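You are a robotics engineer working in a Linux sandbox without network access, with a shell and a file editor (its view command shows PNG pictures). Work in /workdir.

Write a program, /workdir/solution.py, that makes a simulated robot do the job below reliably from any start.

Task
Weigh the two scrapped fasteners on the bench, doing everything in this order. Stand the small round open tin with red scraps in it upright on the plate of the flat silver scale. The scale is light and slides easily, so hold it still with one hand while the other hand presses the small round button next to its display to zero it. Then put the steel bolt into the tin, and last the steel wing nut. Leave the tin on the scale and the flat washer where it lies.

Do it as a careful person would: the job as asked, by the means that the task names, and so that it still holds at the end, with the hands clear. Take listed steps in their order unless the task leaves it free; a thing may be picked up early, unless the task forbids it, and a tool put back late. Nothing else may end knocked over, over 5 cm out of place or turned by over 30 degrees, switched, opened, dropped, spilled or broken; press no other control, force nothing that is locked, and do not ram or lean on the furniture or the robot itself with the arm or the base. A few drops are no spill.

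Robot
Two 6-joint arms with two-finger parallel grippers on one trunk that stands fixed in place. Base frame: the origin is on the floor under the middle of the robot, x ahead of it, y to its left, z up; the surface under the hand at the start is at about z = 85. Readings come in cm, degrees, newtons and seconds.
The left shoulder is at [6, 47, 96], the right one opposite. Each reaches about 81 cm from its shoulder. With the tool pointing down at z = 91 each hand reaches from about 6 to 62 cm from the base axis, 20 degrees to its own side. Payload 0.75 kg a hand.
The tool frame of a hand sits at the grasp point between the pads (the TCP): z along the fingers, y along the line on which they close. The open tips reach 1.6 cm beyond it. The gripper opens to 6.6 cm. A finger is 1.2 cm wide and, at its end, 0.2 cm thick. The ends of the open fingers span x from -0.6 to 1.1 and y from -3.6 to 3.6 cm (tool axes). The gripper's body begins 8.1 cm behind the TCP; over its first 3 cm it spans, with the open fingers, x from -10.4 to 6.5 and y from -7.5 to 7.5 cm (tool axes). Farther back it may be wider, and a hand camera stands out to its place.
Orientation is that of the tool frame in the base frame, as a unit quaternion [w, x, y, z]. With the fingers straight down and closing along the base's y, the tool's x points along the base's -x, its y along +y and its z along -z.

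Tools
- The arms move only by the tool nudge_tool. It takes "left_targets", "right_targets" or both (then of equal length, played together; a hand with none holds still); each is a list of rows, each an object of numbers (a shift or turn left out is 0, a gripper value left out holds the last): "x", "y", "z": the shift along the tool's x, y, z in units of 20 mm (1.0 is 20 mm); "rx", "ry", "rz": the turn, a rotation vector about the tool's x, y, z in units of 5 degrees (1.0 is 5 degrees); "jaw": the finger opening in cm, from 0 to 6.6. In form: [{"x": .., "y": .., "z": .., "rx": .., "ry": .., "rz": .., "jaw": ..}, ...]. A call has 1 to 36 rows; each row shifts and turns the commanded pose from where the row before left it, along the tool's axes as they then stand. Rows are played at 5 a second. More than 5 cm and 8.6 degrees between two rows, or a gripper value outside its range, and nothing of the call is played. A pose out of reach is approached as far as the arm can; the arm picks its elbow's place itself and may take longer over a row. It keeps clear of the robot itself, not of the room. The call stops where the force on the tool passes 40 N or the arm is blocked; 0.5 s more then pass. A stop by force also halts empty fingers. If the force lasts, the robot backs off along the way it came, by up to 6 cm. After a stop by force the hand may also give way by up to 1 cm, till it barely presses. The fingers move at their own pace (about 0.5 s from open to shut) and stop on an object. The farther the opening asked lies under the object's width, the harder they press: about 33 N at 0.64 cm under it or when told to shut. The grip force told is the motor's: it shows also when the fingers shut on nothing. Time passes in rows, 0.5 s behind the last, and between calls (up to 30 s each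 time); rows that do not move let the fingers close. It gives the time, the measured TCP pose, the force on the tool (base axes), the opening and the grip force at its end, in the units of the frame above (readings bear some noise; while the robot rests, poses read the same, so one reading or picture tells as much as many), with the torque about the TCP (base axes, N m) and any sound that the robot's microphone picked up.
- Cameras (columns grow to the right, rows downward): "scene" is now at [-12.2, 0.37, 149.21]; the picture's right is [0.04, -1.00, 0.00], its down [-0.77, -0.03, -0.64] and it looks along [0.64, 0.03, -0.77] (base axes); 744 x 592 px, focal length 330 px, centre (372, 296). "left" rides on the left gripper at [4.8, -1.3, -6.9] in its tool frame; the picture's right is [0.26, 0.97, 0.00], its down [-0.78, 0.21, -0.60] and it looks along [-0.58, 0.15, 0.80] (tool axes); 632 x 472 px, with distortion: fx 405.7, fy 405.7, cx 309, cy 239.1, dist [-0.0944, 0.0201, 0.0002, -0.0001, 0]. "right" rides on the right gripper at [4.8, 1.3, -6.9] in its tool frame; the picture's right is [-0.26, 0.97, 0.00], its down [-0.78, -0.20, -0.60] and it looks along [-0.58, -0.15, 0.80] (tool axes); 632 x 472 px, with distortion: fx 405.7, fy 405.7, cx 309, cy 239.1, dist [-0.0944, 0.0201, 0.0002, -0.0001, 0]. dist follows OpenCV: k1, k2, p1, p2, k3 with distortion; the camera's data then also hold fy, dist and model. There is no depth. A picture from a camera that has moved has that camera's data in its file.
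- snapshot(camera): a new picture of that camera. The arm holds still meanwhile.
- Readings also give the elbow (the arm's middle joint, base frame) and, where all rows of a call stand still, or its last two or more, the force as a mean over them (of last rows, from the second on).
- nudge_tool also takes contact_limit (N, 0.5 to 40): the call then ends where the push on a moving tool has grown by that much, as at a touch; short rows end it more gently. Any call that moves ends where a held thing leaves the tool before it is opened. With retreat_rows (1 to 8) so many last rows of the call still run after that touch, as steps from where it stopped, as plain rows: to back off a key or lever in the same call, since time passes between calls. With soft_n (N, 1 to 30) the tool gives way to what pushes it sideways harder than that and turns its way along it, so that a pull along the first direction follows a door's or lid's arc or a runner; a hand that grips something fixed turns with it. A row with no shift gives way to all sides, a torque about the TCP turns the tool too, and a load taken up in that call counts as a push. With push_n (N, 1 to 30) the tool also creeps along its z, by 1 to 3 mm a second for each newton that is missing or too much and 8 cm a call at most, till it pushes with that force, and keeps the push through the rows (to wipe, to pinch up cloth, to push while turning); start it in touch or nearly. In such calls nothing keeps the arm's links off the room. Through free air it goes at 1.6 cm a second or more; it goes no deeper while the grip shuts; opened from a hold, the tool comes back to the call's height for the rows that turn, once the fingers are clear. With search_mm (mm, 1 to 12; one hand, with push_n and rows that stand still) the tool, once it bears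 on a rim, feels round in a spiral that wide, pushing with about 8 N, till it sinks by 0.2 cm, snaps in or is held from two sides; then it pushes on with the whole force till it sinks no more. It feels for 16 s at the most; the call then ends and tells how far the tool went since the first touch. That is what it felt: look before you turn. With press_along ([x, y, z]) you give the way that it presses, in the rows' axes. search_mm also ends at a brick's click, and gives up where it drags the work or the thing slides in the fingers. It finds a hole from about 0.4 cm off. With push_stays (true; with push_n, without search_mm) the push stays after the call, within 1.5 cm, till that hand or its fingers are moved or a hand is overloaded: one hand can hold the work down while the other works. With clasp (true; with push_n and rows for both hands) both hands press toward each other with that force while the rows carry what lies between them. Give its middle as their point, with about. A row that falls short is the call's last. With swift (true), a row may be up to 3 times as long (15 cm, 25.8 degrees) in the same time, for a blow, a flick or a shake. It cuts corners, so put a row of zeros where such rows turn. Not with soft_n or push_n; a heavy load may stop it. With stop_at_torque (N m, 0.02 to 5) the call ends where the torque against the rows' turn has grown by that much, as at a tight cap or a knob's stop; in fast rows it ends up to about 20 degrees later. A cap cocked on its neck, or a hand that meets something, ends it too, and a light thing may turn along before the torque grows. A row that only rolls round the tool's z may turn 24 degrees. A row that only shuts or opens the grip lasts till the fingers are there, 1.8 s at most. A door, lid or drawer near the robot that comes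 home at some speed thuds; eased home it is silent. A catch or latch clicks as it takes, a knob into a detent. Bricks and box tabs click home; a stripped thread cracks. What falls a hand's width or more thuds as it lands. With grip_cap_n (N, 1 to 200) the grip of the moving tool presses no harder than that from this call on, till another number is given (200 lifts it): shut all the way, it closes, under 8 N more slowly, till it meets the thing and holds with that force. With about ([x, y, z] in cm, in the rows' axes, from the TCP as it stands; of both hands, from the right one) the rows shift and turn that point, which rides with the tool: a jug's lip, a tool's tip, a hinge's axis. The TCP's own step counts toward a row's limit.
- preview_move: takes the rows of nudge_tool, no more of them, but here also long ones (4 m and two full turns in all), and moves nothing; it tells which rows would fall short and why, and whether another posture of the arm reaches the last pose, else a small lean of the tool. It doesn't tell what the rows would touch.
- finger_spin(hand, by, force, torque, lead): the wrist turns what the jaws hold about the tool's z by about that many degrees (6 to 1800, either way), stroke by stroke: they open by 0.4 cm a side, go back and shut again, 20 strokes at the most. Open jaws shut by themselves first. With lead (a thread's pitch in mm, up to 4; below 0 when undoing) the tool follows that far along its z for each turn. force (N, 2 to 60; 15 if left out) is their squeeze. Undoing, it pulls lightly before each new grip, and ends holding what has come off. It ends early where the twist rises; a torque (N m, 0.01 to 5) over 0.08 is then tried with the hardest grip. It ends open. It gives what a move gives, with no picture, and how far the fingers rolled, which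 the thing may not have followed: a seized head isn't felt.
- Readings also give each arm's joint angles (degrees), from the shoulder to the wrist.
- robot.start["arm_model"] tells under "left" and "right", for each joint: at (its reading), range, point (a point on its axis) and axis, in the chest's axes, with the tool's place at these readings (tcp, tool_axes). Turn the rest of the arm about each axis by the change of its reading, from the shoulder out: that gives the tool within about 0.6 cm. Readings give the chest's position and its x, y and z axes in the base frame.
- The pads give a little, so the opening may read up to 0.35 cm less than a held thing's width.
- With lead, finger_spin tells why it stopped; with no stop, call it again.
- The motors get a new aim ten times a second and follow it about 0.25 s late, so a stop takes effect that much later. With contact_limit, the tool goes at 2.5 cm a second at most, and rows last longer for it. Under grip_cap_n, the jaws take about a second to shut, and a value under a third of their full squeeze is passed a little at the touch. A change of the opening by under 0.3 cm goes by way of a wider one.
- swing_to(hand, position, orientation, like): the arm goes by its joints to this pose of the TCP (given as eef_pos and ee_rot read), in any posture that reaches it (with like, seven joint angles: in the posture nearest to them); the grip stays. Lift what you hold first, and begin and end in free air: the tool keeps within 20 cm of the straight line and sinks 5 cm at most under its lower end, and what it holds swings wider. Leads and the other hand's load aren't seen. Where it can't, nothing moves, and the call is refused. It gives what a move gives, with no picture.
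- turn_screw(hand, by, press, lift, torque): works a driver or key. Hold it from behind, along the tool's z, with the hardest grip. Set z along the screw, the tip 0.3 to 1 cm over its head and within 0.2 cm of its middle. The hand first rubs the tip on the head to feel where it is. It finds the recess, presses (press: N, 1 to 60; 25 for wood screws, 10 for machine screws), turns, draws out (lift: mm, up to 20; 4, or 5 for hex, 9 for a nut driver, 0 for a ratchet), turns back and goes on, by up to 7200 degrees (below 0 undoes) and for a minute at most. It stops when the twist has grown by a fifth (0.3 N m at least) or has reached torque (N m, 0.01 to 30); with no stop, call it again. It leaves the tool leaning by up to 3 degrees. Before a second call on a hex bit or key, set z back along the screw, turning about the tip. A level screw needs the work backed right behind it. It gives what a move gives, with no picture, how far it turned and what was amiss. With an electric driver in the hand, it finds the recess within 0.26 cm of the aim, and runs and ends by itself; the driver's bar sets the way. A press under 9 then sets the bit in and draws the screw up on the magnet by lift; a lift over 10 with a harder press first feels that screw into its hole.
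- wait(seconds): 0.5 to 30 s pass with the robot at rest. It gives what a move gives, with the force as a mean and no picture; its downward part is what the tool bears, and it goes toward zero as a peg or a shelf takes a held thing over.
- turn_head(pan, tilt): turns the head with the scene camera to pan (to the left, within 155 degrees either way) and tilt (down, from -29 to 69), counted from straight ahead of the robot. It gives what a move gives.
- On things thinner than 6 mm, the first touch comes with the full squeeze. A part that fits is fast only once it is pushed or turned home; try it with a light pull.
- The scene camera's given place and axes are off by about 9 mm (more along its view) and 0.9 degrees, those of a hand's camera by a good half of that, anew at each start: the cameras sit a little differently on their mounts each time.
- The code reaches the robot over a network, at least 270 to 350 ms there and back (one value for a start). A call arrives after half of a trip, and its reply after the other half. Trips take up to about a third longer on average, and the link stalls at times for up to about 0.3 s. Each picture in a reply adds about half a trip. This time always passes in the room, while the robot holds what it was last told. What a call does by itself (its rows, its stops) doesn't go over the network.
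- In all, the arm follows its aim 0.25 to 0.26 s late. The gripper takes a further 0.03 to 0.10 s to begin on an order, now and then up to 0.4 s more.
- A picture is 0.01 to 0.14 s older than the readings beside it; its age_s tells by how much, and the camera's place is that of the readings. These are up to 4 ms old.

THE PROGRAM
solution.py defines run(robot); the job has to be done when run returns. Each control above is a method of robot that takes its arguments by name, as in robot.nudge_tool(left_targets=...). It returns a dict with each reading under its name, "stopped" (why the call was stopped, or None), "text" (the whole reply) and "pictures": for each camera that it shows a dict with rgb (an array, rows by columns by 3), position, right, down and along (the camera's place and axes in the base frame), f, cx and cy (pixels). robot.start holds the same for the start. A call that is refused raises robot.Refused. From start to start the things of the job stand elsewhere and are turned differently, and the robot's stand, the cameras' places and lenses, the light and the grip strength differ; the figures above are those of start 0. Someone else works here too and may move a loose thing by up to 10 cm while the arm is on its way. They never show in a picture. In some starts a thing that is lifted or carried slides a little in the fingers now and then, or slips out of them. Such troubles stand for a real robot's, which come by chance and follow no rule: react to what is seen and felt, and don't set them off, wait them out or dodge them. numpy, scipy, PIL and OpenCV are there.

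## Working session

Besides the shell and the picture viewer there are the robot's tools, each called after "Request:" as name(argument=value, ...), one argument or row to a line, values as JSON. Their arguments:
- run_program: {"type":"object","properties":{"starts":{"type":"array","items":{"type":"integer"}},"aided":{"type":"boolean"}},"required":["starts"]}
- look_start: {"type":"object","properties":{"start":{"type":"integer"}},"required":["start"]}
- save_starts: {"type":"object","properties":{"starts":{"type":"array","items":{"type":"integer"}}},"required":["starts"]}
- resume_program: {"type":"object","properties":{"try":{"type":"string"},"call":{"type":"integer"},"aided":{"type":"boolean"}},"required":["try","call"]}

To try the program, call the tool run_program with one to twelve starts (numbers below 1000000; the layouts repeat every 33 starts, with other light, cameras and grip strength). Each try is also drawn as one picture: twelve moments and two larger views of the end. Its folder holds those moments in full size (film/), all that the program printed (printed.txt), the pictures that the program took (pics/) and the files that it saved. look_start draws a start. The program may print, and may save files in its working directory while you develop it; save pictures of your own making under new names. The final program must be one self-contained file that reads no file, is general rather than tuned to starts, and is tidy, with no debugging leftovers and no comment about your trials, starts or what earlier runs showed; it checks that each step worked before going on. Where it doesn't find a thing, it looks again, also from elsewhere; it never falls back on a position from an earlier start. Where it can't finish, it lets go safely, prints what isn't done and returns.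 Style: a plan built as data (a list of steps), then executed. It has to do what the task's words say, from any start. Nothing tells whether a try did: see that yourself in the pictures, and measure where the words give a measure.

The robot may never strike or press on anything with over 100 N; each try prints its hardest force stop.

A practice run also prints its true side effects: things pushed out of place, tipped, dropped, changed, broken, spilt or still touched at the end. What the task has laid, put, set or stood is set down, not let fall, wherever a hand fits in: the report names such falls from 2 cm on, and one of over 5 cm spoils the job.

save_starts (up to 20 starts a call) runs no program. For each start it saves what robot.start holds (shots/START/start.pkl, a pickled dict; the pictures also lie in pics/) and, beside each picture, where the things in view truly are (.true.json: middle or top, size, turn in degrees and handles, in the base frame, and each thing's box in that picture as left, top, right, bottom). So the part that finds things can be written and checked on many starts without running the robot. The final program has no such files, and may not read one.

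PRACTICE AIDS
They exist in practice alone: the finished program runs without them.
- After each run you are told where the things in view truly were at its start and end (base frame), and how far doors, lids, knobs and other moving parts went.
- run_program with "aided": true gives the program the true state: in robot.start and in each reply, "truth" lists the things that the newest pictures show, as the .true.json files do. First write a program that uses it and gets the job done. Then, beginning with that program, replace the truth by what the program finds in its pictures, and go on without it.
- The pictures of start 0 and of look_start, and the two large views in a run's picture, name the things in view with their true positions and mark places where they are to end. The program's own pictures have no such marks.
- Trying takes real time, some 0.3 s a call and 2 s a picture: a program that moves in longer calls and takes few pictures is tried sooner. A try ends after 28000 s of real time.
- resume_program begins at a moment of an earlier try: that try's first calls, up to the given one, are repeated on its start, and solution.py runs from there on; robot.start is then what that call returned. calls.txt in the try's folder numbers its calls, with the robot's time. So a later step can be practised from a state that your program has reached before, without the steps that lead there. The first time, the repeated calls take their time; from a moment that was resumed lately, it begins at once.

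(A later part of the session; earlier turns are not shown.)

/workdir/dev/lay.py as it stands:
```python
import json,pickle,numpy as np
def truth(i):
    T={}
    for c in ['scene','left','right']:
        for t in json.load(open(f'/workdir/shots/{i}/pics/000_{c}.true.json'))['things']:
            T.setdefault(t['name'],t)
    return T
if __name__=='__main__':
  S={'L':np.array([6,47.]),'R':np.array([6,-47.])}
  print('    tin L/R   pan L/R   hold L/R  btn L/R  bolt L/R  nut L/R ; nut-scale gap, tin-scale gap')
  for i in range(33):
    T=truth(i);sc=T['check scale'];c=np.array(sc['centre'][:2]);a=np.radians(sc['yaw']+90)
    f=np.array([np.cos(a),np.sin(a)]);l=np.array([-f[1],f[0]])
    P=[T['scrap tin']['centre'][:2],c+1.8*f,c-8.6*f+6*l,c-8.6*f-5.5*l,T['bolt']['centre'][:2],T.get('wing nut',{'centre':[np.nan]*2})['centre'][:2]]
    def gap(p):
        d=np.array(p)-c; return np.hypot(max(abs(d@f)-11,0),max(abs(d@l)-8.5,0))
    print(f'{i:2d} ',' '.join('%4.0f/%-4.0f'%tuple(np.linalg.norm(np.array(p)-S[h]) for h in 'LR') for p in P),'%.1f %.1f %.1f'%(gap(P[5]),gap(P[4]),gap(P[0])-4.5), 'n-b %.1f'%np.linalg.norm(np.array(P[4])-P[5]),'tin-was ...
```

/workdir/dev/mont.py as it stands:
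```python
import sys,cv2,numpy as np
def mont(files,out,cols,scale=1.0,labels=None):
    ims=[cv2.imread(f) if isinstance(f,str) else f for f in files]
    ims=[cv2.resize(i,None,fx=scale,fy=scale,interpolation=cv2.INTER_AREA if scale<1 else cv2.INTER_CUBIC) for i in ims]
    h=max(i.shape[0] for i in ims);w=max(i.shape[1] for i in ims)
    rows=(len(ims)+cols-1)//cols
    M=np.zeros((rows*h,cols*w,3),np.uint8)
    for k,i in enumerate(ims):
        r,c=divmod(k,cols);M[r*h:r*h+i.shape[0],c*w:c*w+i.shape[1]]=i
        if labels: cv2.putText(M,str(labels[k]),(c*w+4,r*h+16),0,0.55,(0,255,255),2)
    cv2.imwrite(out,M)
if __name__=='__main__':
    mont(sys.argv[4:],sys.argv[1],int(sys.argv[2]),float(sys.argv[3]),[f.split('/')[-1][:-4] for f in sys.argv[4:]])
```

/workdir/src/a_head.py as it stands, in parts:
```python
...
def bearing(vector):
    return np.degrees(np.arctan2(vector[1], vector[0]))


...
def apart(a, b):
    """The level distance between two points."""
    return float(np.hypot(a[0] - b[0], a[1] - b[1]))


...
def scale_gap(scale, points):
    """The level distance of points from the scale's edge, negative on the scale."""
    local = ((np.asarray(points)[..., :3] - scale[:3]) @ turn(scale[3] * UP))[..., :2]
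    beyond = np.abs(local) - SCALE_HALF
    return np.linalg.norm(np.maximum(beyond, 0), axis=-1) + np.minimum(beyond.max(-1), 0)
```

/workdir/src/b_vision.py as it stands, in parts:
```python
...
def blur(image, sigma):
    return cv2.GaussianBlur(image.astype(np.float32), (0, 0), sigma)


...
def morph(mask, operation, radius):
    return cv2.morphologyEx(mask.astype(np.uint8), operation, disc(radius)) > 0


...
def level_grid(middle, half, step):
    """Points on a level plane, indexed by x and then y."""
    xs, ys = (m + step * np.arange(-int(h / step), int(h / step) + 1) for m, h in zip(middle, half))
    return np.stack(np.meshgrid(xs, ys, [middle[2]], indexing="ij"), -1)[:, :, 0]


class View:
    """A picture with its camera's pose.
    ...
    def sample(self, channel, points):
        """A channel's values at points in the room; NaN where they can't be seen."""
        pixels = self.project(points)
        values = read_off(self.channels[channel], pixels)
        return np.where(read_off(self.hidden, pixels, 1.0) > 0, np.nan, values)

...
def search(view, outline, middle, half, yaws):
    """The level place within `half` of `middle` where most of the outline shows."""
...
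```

```bash
cd /workdir; cat > src/c_parts.py <<'E'
Blob = namedtuple("Blob", "place length width shade")


def tin_cover(view, tin, points):
    """Whether the tin stands on these points or hides them from the camera."""
    covered = np.zeros(points.shape[:-1], bool)
    for z in np.linspace(tin[2] - TIN_HEIGHT, tin[2], 6):
        crossing = view.eye + (points - view.eye) * ((z - view.eye[2]) / (points[..., 2:] - view.eye[2]))
        covered |= np.linalg.norm((crossing - tin[:3])[..., :2], axis=-1) < TIN_RADIUS + 1.0
    return covered


def measure(mask, grid, shade):
    """Middle, direction, extent and relative brightness of a patch of a level grid."""
    points = grid[mask]
    mean = points.mean(0)
    axes = np.linalg.eigh(np.cov((points - mean)[:, :2].T))[1]
    local = (points - mean)[:, :2] @ axes
    low, high = np.percentile(local, [0.5, 99.5], axis=0)
    middle = mean[:2] + axes @ (low + high) / 2
    return Blob(np.r_[middle, mean[2], bearing(axes[:, 1])], *(high - low)[::-1], shade[mask].mean())


def bare_bench(view, grid, step):
    """Where on a level grid the bench shows, small things on it included."""
    light, tint = (np.nan_to_num(view.sample(name, grid), nan=1.0) for name in ("light", "tint"))
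    tint = blur(tint, 0.6 / step)
    bright = light > np.percentile(light, 85) - 0.55
    bench_tint = np.percentile(tint[bright], 30)
    bench = morph(bright & (np.abs(tint - bench_tint) < 0.016), cv2.MORPH_OPEN, 1.0 / step)
    _, labels, stats, _ = cv2.connectedComponentsWithStats((~bench).astype(np.uint8))
    small = stats[:, [cv2.CC_STAT_WIDTH, cv2.CC_STAT_HEIGHT]].max(1) * step < 8.5
    return bench | small[labels]


def spot_parts(view, grid, step, allowed):
    """Small things seen from afar, by their sharp contrast to a smooth ground."""
    light = np.nan_to_num(view.sample("light", grid))
    ground = cv2.medianBlur(np.clip(light * 45, 0, 255).astype(np.uint8), 2 * int(2.4 / step) + 1) / 45
    detail = np.sqrt(blur((light - blur(light, 0.4 / step)) ** 2, 0.25 / step))
    mask = morph((detail > 0.03) & allowed, cv2.MORPH_CLOSE, 0.4 / step)
    count, labels = cv2.connectedComponents(mask.astype(np.uint8))
    blobs = []
    for patch in (labels == label for label in range(1, count)):
        peak = detail[patch].max()
        core = patch & (detail > 0.35 * peak)
        if peak > 0.05 and core.sum() * step ** 2 > 1.0:
            blobs.append(measure(core, grid, light - ground))
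            if DEBUG: DEBUG.append((peak,core.sum()*step**2))
    return blobs


DEBUG=[0]
E
cat > dev/t_scene2.py <<'E'
import sys,time;sys.path.insert(0,'/workdir/dev')
exec(''.join(open(f'/workdir/src/{f}.py').read() for f in('a_head','b_vision','c_parts')))
import pickle
from lay import truth
from mont import mont
np.set_printoptions(linewidth=200,precision=1,suppress=True)
ims=[]
for i in range(33):
    s=pickle.load(open(f'shots/{i}/start.pkl','rb'));T=truth(i);v=View(s['pictures']['scene']);t0=time.time()
    lvl=np.percentile(v.grey,80)
    v.hidden=morph(morph(v.grey<.36*lvl,cv2.MORPH_OPEN,5),cv2.MORPH_DILATE,2).astype(np.float32)
    sc=fit(v,SCALE_OUTLINE,search(v,SCALE_OUTLINE,[44,3,PLATE],(24,50),range(-90,91,6)),.1,.5).place
    tin=fit(v,TIN_OUTLINE,search(v,TIN_OUTLINE,[40,3,92],(26,62),[0]),.1,.5).place
    step=.15;grid=level_grid([44,3,85.6],(30,65),step)
    bench=bare_bench(v,grid,step)
    top=v.eye+(grid-v.eye)*(PLATE-v.eye[2])/(85.6-v.eye[2])
    allowed=morph(bench,cv2.MORPH_ERODE,.9/step)&(scale_gap(sc,grid)>1.3)&(scale_gap(sc,top)>1.)&~tin_cover(v,tin,grid)
    DEBUG[:]=[0];B=spot_parts(v,grid,step,allowed);out=[]
    for b,d in zip(B,DEBUG[1:]):
        nm=[n for n in('bolt','wing nut','washer') if n in T and apart(T[n]['centre'],b.place)<4]
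        out.append('%s L%.1f W%.1f s%.2f p%.2f'%((nm[0][:4] if nm else '??%d,%d'%tuple(b.place[:2])),b.length,b.width,b.shade,d[0]))
    print(i,' | '.join(sorted(out)))
    im=np.clip(np.exp(np.nan_to_num(v.sample('light',grid))),0,255).astype(np.uint8);im=np.dstack([im,im,np.where(allowed,im,255).astype(np.uint8)])[::-1,::-1];ims.append(im)
I=[0,1,5,6,11,14,17,20,23,24,29,31]
mont([ims[i] for i in I],'dev/a.png',3,.7,I)
E
python3 dev/t_scene2.py
```

```text
0 ??20,-37 L44.3 W0.9 s0.04 p0.07 | ??20,39 L42.6 W0.4 s0.05 p0.06 | ??20,8 L6.9 W0.3 s0.07 p0.06 | ??49,-12 L7.5 W0.5 s0.03 p0.07 | ??49,-17 L7.1 W0.3 s0.01 p0.07 | ??53,3 L10.2 W2.1 s0.01 p0.07 | ??54,6 L8.4 W0.3 s0.02 p0.07 | ??70,-10 L7.0 W0.2 s0.02 p0.06 | bolt L6.6 W2.2 s-0.06 p0.26
1 ??21,67 L1.9 W1.6 s0.08 p0.06 | ??22,3 L105.0 W0.4 s0.03 p0.07 | ??56,16 L8.0 W0.4 s0.02 p0.08 | ??59,13 L10.2 W0.3 s0.02 p0.07 | ??61,-24 L10.3 W0.5 s0.02 p0.07 | ??61,5 L9.5 W4.0 s0.05 p0.08 | ??62,-19 L11.0 W0.3 s0.04 p0.07 | ??66,-10 L11.0 W0.7 s0.02 p0.07 | ??68,-44 L4.8 W0.7 s0.02 p0.08 | bolt L6.4 W2.4 s-0.14 p0.16 | wash L3.0 W2.8 s0.02 p0.14 | wing L3.4 W1.9 s-0.22 p0.23
2 ??19,-13 L70.5 W0.3 s0.03 p0.07 | ??19,45 L39.7 W0.9 s0.04 p0.07 | ??50,-11 L7.8 W0.6 s0.01 p0.06 | ??50,-15 L6.6 W0.2 s0.02 p0.06 | ??50,-50 L4.0 W0.3 s0.02 p0.06 | ??51,14 L9.6 W0.6 s0.01 p0.07 | ??51,18 L7.8 W0.2 s0.02 p0.07 | bolt L6.6 W2.3 s-0.16 p0.26 | wash L3.1 W2.8 s0.06 p0.13 | wing L3.5 W2.4 s-0.20 p0.26
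3 ??25,61 L10.8 W1.5 s0.01 p0.05 | ??26,-45 L14.9 W2.1 s0.06 p0.07 | ??40,-52 L4.6 W0.3 s0.02 p0.06 | ??47,-53 L4.1 W0.2 s0.02 p0.07 | ??55,-53 L3.6 W0.3 s0.03 p0.07 | ??56,-15 L15.5 W0.6 s0.02 p0.07 | ??61,-3 L15.9 W10.8 s0.05 p0.08 | ??62,8 L13.2 W0.2 s0.02 p0.07 | ??63,-53 L4.1 W0.5 s0.02 p0.06 | ??67,14 L7.8 W6.7 s0.03 p0.07 | ??68,-43 L10.5 W1.3 s0.02 p0.07 | ??71,-53 L4.5 W0.4 s0.04 p0.07 | bolt L6.2 W2.3 s-0.15 p0.17 | wash L2.7 W2.3 s0.01 p0.07 | wing L3.6 W2.1 s-0.16 p0.17
4 ??19,7 L120.3 W1.4 s0.03 p0.07 | ??54,-3 L10.7 W0.2 s0.01 p0.08 | ??54,0 L12.1 W1.1 s0.02 p0.07 | ??58,-6 L5.4 W1.5 s0.02 p0.07 | bolt L6.2 W2.1 s-0.15 p0.17 | wash L3.0 W2.9 s0.09 p0.15 | wing L3.5 W2.5 s-0.15 p0.20
5 ??20,5 L123.8 W1.4 s0.03 p0.07 | ??28,-58 L7.5 W0.5 s0.03 p0.06 | ??52,-19 L7.1 W0.5 s0.01 p0.08 | ??54,23 L5.4 W0.2 s0.01 p0.06 | ??55,-2 L11.9 W0.9 s0.06 p0.06 | ??56,-6 L9.6 W0.2 s0.01 p0.06 | ??59,-10 L5.9 W3.5 s0.03 p0.07 | ??73,-34 L3.2 W0.6 s0.01 p0.08 | bolt L6.6 W2.2 s-0.16 p0.27 | wash L3.2 W2.9 s0.05 p0.09 | wing L3.5 W2.7 s-0.19 p0.20
6 ??20,37 L19.0 W0.4 s0.03 p0.07 | ??21,-14 L42.3 W0.4 s0.03 p0.07 | ??21,-49 L5.3 W0.3 s0.05 p0.07 | ??62,-27 L11.1 W0.6 s0.03 p0.06 | ??62,-53 L4.5 W0.4 s0.02 p0.06 | ??63,-23 L10.6 W0.8 s0.03 p0.07 | ??69,-33 L7.4 W2.8 s0.05 p0.07 | ??70,-53 L4.6 W0.5 s0.03 p0.06 | bolt L6.4 W2.2 s-0.17 p0.17 | wash L2.8 W2.7 s0.04 p0.16 | wing L3.6 W2.2 s-0.19 p0.22
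7 ??22,-27 L54.6 W0.5 s0.03 p0.06 | ??22,34 L59.8 W1.2 s0.03 p0.06 | ??61,-11 L3.6 W0.4 s0.03 p0.07 | ??61,21 L6.4 W4.4 s0.05 p0.07 | ??66,3 L9.6 W0.7 s0.01 p0.06 | bolt L7.2 W2.2 s-0.07 p0.27 | wash L3.2 W2.8 s0.12 p0.13 | wing L3.1 W1.8 s-0.19 p0.19
8 ??20,-43 L24.7 W0.4 s0.03 p0.07 | ??21,-17 L25.1 W0.4 s0.06 p0.06 | ??21,11 L11.1 W0.5 s0.09 p0.06 | ??22,44 L46.0 W4.5 s0.04 p0.08 | ??43,-57 L7.7 W0.6 s0.03 p0.06 | ??50,-10 L4.4 W1.6 s0.03 p0.06 | ??54,7 L11.8 W2.1 s0.01 p0.07 | ??55,10 L9.8 W0.3 s0.02 p0.07 | ??59,-57 L20.2 W0.7 s0.03 p0.07 | bolt L6.0 W2.4 s-0.11 p0.20
9 ??20,41 L38.7 W0.6 s0.03 p0.06 | ??21,-10 L53.0 W0.4 s0.03 p0.06 | ??22,-48 L10.7 W0.4 s0.03 p0.06 | ??31,-55 L5.5 W0.4 s0.04 p0.05 | ??44,-55 L7.5 W0.7 s0.03 p0.05 | ??52,8 L5.1 W1.6 s0.01 p0.07 | ??53,-54 L5.8 W0.5 s0.02 p0.05 | ??60,-19 L9.4 W0.6 s0.03 p0.06 | ??60,-23 L8.7 W0.4 s0.02 p0.07 | ??60,-54 L6.5 W0.7 s0.02 p0.06 | ??61,14 L5.0 W1.2 s0.02 p0.07 | ??68,-54 L6.8 W0.7 s0.04 p0.07 | ??73,-14 L1.7 W0.7 s-0.09 p0.09 | bolt L6.0 W3.0 s-0.13 p0.12 | wash L3.1 W2.6 s0.06 p0.12 | wing L3.6 W2.6 s-0.18 p0.13
10 ??20,37 L44.6 W0.6 s0.04 p0.06 | ??21,-21 L70.4 W0.5 s0.06 p0.07 | ??53,20 L7.4 W0.4 s0.06 p0.09 | ??55,-58 L6.3 W0.6 s0.02 p0.06 | ??55,3 L10.3 W0.6 s0.02 p0.07 | ??56,8 L8.8 W0.2 s0.02 p0.08 | ??58,18 L13.7 W0.5 s0.01 p0.06 | ??62,-58 L6.5 W0.8 s0.02 p0.06 | ??66,-38 L11.1 W0.6 s0.02 p0.08 | ??67,-33 L12.7 W0.2 s0.03 p0.07 | bolt L7.0 W2.4 s-0.19 p0.19 | wash L3.0 W2.8 s0.08 p0.13 | wing L3.8 W2.7 s-0.21 p0.21
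11 ??18,50 L35.6 W1.3 s0.02 p0.06 | ??19,11 L11.9 W0.4 s0.21 p0.06 | ??20,-24 L21.3 W0.4 s0.02 p0.06 | ??20,-48 L4.0 W0.4 s0.06 p0.07 | ??52,-52 L7.6 W0.5 s0.02 p0.05 | ??60,-52 L7.1 W0.6 s0.02 p0.05 | ??68,-52 L7.2 W0.8 s0.05 p0.05 | ??73,-11 L1.9 W1.2 s-0.10 p0.05 | ??73,-49 L2.8 W1.3 s-0.11 p0.08 | bolt L6.2 W1.8 s-0.12 p0.16 | wash L3.0 W2.8 s0.11 p0.14 | wing L3.8 W2.4 s-0.20 p0.16
12 ??19,48 L38.1 W1.3 s0.02 p0.06 | ??20,-25 L21.6 W0.3 s0.02 p0.06 | ??20,1 L13.1 W0.3 s0.02 p0.06 | ??21,-51 L4.9 W0.3 s0.02 p0.06 | ??44,-57 L9.0 W0.6 s0.02 p0.06 | ??53,-57 L6.4 W0.3 s0.02 p0.05 | ??65,-57 L16.2 W0.8 s0.04 p0.06 | ??73,-33 L35.6 W0.6 s-0.02 p0.10 | bolt L6.1 W2.1 s-0.13 p0.21 | wash L2.8 W2.7 s0.07 p0.10 | wing L4.0 W2.2 s-0.19 p0.16
13 ??18,51 L24.1 W1.2 s0.03 p0.07 | ??19,12 L51.7 W0.4 s0.05 p0.06 | ??20,-33 L32.9 W0.4 s0.05 p0.07 | ??51,12 L10.1 W0.8 s0.02 p0.07 | ??51,17 L9.0 W0.3 s0.02 p0.07 | ??54,-3 L9.3 W0.2 s0.02 p0.07 | ??54,0 L9.2 W0.5 s0.02 p0.07 | ??54,22 L4.8 W2.1 s0.01 p0.07 | bolt L1.8 W1.2 s-0.02 p0.12 | wash L3.1 W2.8 s0.10 p0.15 | wing L3.8 W1.8 s-0.19 p0.22
14 ??19,-51 L6.5 W0.4 s0.03 p0.06 | ??20,41 L38.3 W0.6 s0.03 p0.07 | ??52,-7 L5.2 W1.9 s0.03 p0.06 | ??55,-9 L8.9 W0.2 s0.02 p0.07 | ??55,18 L6.5 W3.1 s0.02 p0.07 | bolt L5.1 W2.2 s-0.08 p0.20 | wash L3.0 W2.8 s0.12 p0.12 | wing L3.6 W1.8 s-0.14 p0.17
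15 ??23,-32 L10.9 W0.4 s0.03 p0.05 | ??24,-50 L13.9 W1.9 s0.05 p0.09 | ??24,28 L34.2 W0.6 s0.03 p0.05 | ??24,58 L18.2 W1.6 s0.02 p0.06 | ??29,-57 L5.8 W0.5 s0.03 p0.06 | ??37,-57 L5.7 W0.5 s0.02 p0.06 | ??51,-16 L8.3 W0.3 s0.02 p0.07 | ??51,-56 L5.2 W0.4 s0.04 p0.06 | ??55,12 L12.5 W1.1 s0.03 p0.08 | ??58,15 L5.5 W1.8 s0.02 p0.07 | ??58,19 L6.0 W0.8 s0.03 p0.06 | ??59,-56 L5.0 W0.4 s0.03 p0.06 | ??65,-56 L5.7 W0.8 s0.04 p0.07 | ??67,-43 L10.4 W1.3 s0.05 p0.07 | ??69,3 L9.2 W0.2 s0.01 p0.06 | ??72,-56 L3.8 W0.7 s0.05 p0.06 | ??73,-51 L4.5 W1.5 s-2.13 p2.30 | bolt L6.4 W2.1 s-0.15 p0.22 | wash L2.7 W2.1 s0.05 p0.11
16 ??18,49 L36.8 W1.3 s0.03 p0.06 | ??19,-24 L27.0 W0.4 s0.02 p0.06 | ??19,-48 L5.7 W0.3 s0.05 p0.06 | ??19,0 L17.8 W0.3 s0.04 p0.06 | ??49,-52 L6.8 W0.4 s0.03 p0.06 | ??66,-52 L8.5 W0.6 s0.04 p0.06 | ??72,-50 L2.8 W0.7 s-0.06 p0.06 | bolt L6.3 W2.0 s-0.16 p0.22 | wash L3.2 W3.0 s0.07 p0.11 | wing L3.6 W2.4 s-0.19 p0.20
17 ??18,42 L31.6 W0.5 s0.04 p0.06 | ??19,-20 L66.7 W0.4 s0.03 p0.07 | ??33,-55 L6.8 W0.5 s0.05 p0.05 | ??55,-55 L35.0 W0.8 s0.05 p0.07 | ??61,-27 L10.9 W0.7 s0.04 p0.06 | ??62,-23 L11.3 W1.1 s0.05 p0.07 | ??69,-52 L2.5 W0.7 s-0.04 p0.06 | bolt L6.1 W2.2 s-0.14 p0.17 | wash L2.8 W2.5 s0.04 p0.12 | wing L2.0 W1.5 s-0.11 p0.24
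18 ??20,-19 L21.5 W0.4 s0.10 p0.06 | ??20,-46 L5.0 W0.3 s0.04 p0.06 | ??20,9 L11.8 W0.3 s0.06 p0.06 | ??21,44 L32.2 W0.6 s0.03 p0.06 | ??56,10 L11.7 W1.9 s0.02 p0.07 | ??57,13 L10.0 W0.2 s0.02 p0.07 | ??61,-20 L11.4 W0.7 s0.02 p0.07 | ??61,-24 L10.9 W0.4 s0.02 p0.07 | bolt L6.8 W2.4 s-0.13 p0.25 | wash L3.0 W2.7 s0.05 p0.11 | wing L2.3 W1.8 s-0.18 p0.21
19 ??18,-22 L62.1 W0.5 s0.03 p0.07 | ??19,35 L33.8 W0.4 s0.05 p0.07 | ??48,-56 L5.9 W0.7 s0.03 p0.05 | ??55,-56 L6.1 W0.9 s0.02 p0.06 | ??59,-38 L12.6 W0.6 s0.02 p0.08 | ??61,-34 L12.1 W0.3 s0.05 p0.07 | bolt L6.2 W2.3 s-0.17 p0.25 | wash L2.8 W2.6 s0.06 p0.13 | wing L3.5 W1.8 s-0.17 p0.25
20 ??20,-11 L52.4 W0.4 s0.03 p0.07 | ??20,35 L21.2 W0.4 s0.05 p0.06 | ??20,61 L12.9 W1.5 s0.04 p0.06 | bolt L7.0 W2.3 s-0.14 p0.27 | wash L2.9 W2.5 s0.07 p0.17 | wing L3.3 W1.8 s-0.32 p0.30
21 ??20,7 L120.5 W1.9 s0.07 p0.07 | ??55,-11 L5.8 W0.2 s0.01 p0.07 | ??55,2 L13.5 W1.4 s0.02 p0.07 | ??56,-3 L12.0 W4.1 s0.02 p0.07 | ??56,25 L8.6 W0.5 s0.01 p0.06 | ??59,-8 L6.0 W0.9 s0.02 p0.06 | bolt L5.8 W1.9 s-0.16 p0.25 | wash L3.1 W2.9 s0.09 p0.16 | wing L3.5 W3.2 s0.03 p0.09
22 ??19,45 L44.8 W1.5 s0.02 p0.07 | ??20,-26 L20.6 W1.1 s0.03 p0.07 | ??20,-47 L5.2 W0.3 s0.05 p0.07 | ??20,0 L29.9 W0.4 s0.05 p0.06 | wash L3.1 W2.8 s0.08 p0.11 | wing L3.4 W2.6 s-0.21 p0.20
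23 ??19,49 L37.5 W1.3 s0.02 p0.07 | ??21,-18 L69.8 W0.5 s0.03 p0.07 | ??46,2 L2.3 W1.9 s-0.21 p0.22 | ??54,-55 L5.3 W0.5 s0.02 p0.06 | ??61,-55 L5.6 W0.5 s0.01 p0.06 | ??69,-55 L5.6 W0.5 s0.03 p0.06 | ??73,-14 L2.5 W0.5 s-0.07 p0.07 | bolt L6.1 W2.0 s-0.16 p0.23 | wash L3.0 W2.6 s0.04 p0.12
24 ??19,50 L34.2 W1.4 s0.03 p0.07 | ??20,9 L31.2 W0.4 s0.02 p0.06 | ??21,-17 L14.7 W0.4 s0.02 p0.07 | ??21,-32 L7.8 W0.4 s0.03 p0.07 | ??60,-54 L5.3 W0.3 s0.01 p0.06 | ??72,-54 L2.5 W0.5 s0.07 p0.07 | bolt L6.0 W2.3 s-0.14 p0.17 | wash L3.1 W2.8 s0.09 p0.13 | wing L3.5 W1.9 s-0.25 p0.26
25 ??20,6 L116.0 W1.1 s0.03 p0.07 | ??57,22 L6.1 W0.7 s0.02 p0.06 | bolt L6.2 W2.1 s-0.16 p0.26 | wash L3.0 W2.8 s0.09 p0.13 | wing L3.3 W1.7 s-0.16 p0.20
26 ??21,39 L42.1 W0.9 s0.03 p0.07 | ??22,-20 L74.9 W0.4 s0.03 p0.06 | ??53,13 L8.1 W0.9 s0.20 p0.06 | ??56,-11 L9.5 W0.2 s0.01 p0.07 | ??56,-7 L9.7 W0.8 s0.07 p0.07 | ??70,-59 L9.0 W1.3 s-0.42 p2.21 | bolt L7.1 W2.2 s-0.07 p0.29 | wash L3.2 W2.8 s0.07 p0.12 | wing L3.3 W2.1 s-0.17 p0.19
27 ??20,-15 L8.5 W0.4 s0.06 p0.06 | ??20,-26 L5.9 W0.4 s0.06 p0.06 | ??20,-53 L17.1 W0.4 s0.03 p0.07 | ??20,1 L6.9 W0.3 s0.03 p0.05 | ??20,38 L30.9 W0.5 s0.03 p0.07 | ??71,-59 L2.4 W0.8 s-0.03 p0.06 | wash L2.9 W2.6 s0.05 p0.10
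28 ??24,55 L17.2 W1.3 s0.02 p0.06 | ??26,-31 L18.5 W0.5 s0.04 p0.06 | ??26,-54 L15.0 W2.1 s-0.06 p0.05 | ??54,-19 L7.1 W0.4 s0.02 p0.08 | ??57,-7 L7.7 W0.2 s0.02 p0.07 | ??58,-2 L6.6 W0.6 s0.06 p0.06 | ??60,-10 L5.4 W1.6 s0.03 p0.07 | bolt L6.0 W3.0 s-0.15 p0.15 | wash L2.9 W2.8 s0.12 p0.15 | wing L4.4 W2.7 s-0.13 p0.13
29 ??21,-25 L70.5 W0.5 s0.03 p0.07 | ??21,30 L13.4 W0.4 s0.08 p0.06 | ??21,52 L6.5 W0.3 s0.04 p0.06 | ??52,-11 L7.4 W0.3 s0.03 p0.06 | ??53,-14 L5.2 W0.2 s0.04 p0.06 | ??59,-20 L6.8 W1.6 s0.02 p0.07 | ??62,0 L4.9 W0.3 s0.04 p0.05 | ??69,-42 L7.5 W0.2 s0.03 p0.07 | bolt L7.3 W2.4 s-0.05 p0.20 | wash L3.1 W2.9 s0.15 p0.19
30 ??24,59 L16.6 W1.6 s0.01 p0.06 | ??25,-24 L10.2 W0.5 s0.02 p0.05 | ??25,-35 L6.7 W0.5 s0.03 p0.05 | ??25,-51 L15.5 W0.5 s0.03 p0.06 | ??25,35 L22.3 W0.7 s0.02 p0.05 | ??37,-61 L12.6 W1.2 s-0.26 p0.31 | ??67,-61 L11.0 W1.4 s-0.31 p0.29 | bolt L6.6 W1.9 s-0.06 p0.14 | wash L3.0 W2.8 s0.11 p0.12 | wing L3.7 W2.5 s-0.23 p0.16
31 ??21,39 L40.9 W0.4 s0.03 p0.06 | ??22,-18 L73.7 W0.5 s0.03 p0.06 | ??30,-56 L4.7 W0.2 s0.03 p0.06 | ??46,-55 L5.2 W0.3 s0.05 p0.06 | ??53,-55 L4.9 W0.3 s0.04 p0.07 | ??54,18 L8.2 W1.6 s0.03 p0.09 | ??56,15 L9.0 W0.3 s0.02 p0.06 | ??61,-55 L4.9 W0.4 s0.03 p0.06 | ??62,9 L3.8 W0.5 s0.03 p0.07 | ??63,12 L5.4 W0.7 s0.02 p0.06 | ??64,-32 L9.8 W0.9 s0.04 p0.07 | ??65,-37 L13.0 W0.6 s0.02 p0.07 | ??65,0 L4.6 W0.2 s0.08 p0.07 | ??65,5 L7.1 W0.2 s0.02 p0.06 | bolt L5.8 W2.7 s-0.17 p0.17 | wash L2.9 W2.7 s0.02 p0.10 | wing L3.6 W2.8 s-0.17 p0.16
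32 ??20,-18 L61.9 W0.4 s0.05 p0.06 | ??21,42 L37.5 W0.6 s0.04 p0.06 | ??51,-52 L5.5 W0.5 s0.02 p0.06 | ??55,1 L11.0 W0.9 s0.02 p0.07 | ??56,5 L9.6 W0.2 s0.00 p0.07 | ??59,-52 L5.0 W0.5 s0.01 p0.06 | ??59,8 L4.0 W0.5 s0.03 p0.07 | ??63,-28 L6.4 W3.9 s0.02 p0.06 | ??73,-15 L8.0 W0.3 s-0.02 p0.06 | bolt L6.9 W2.2 s-0.12 p0.26 | wash L3.1 W2.7 s0.02 p0.11 | wing L2.4 W1.7 s-0.22 p0.19
```

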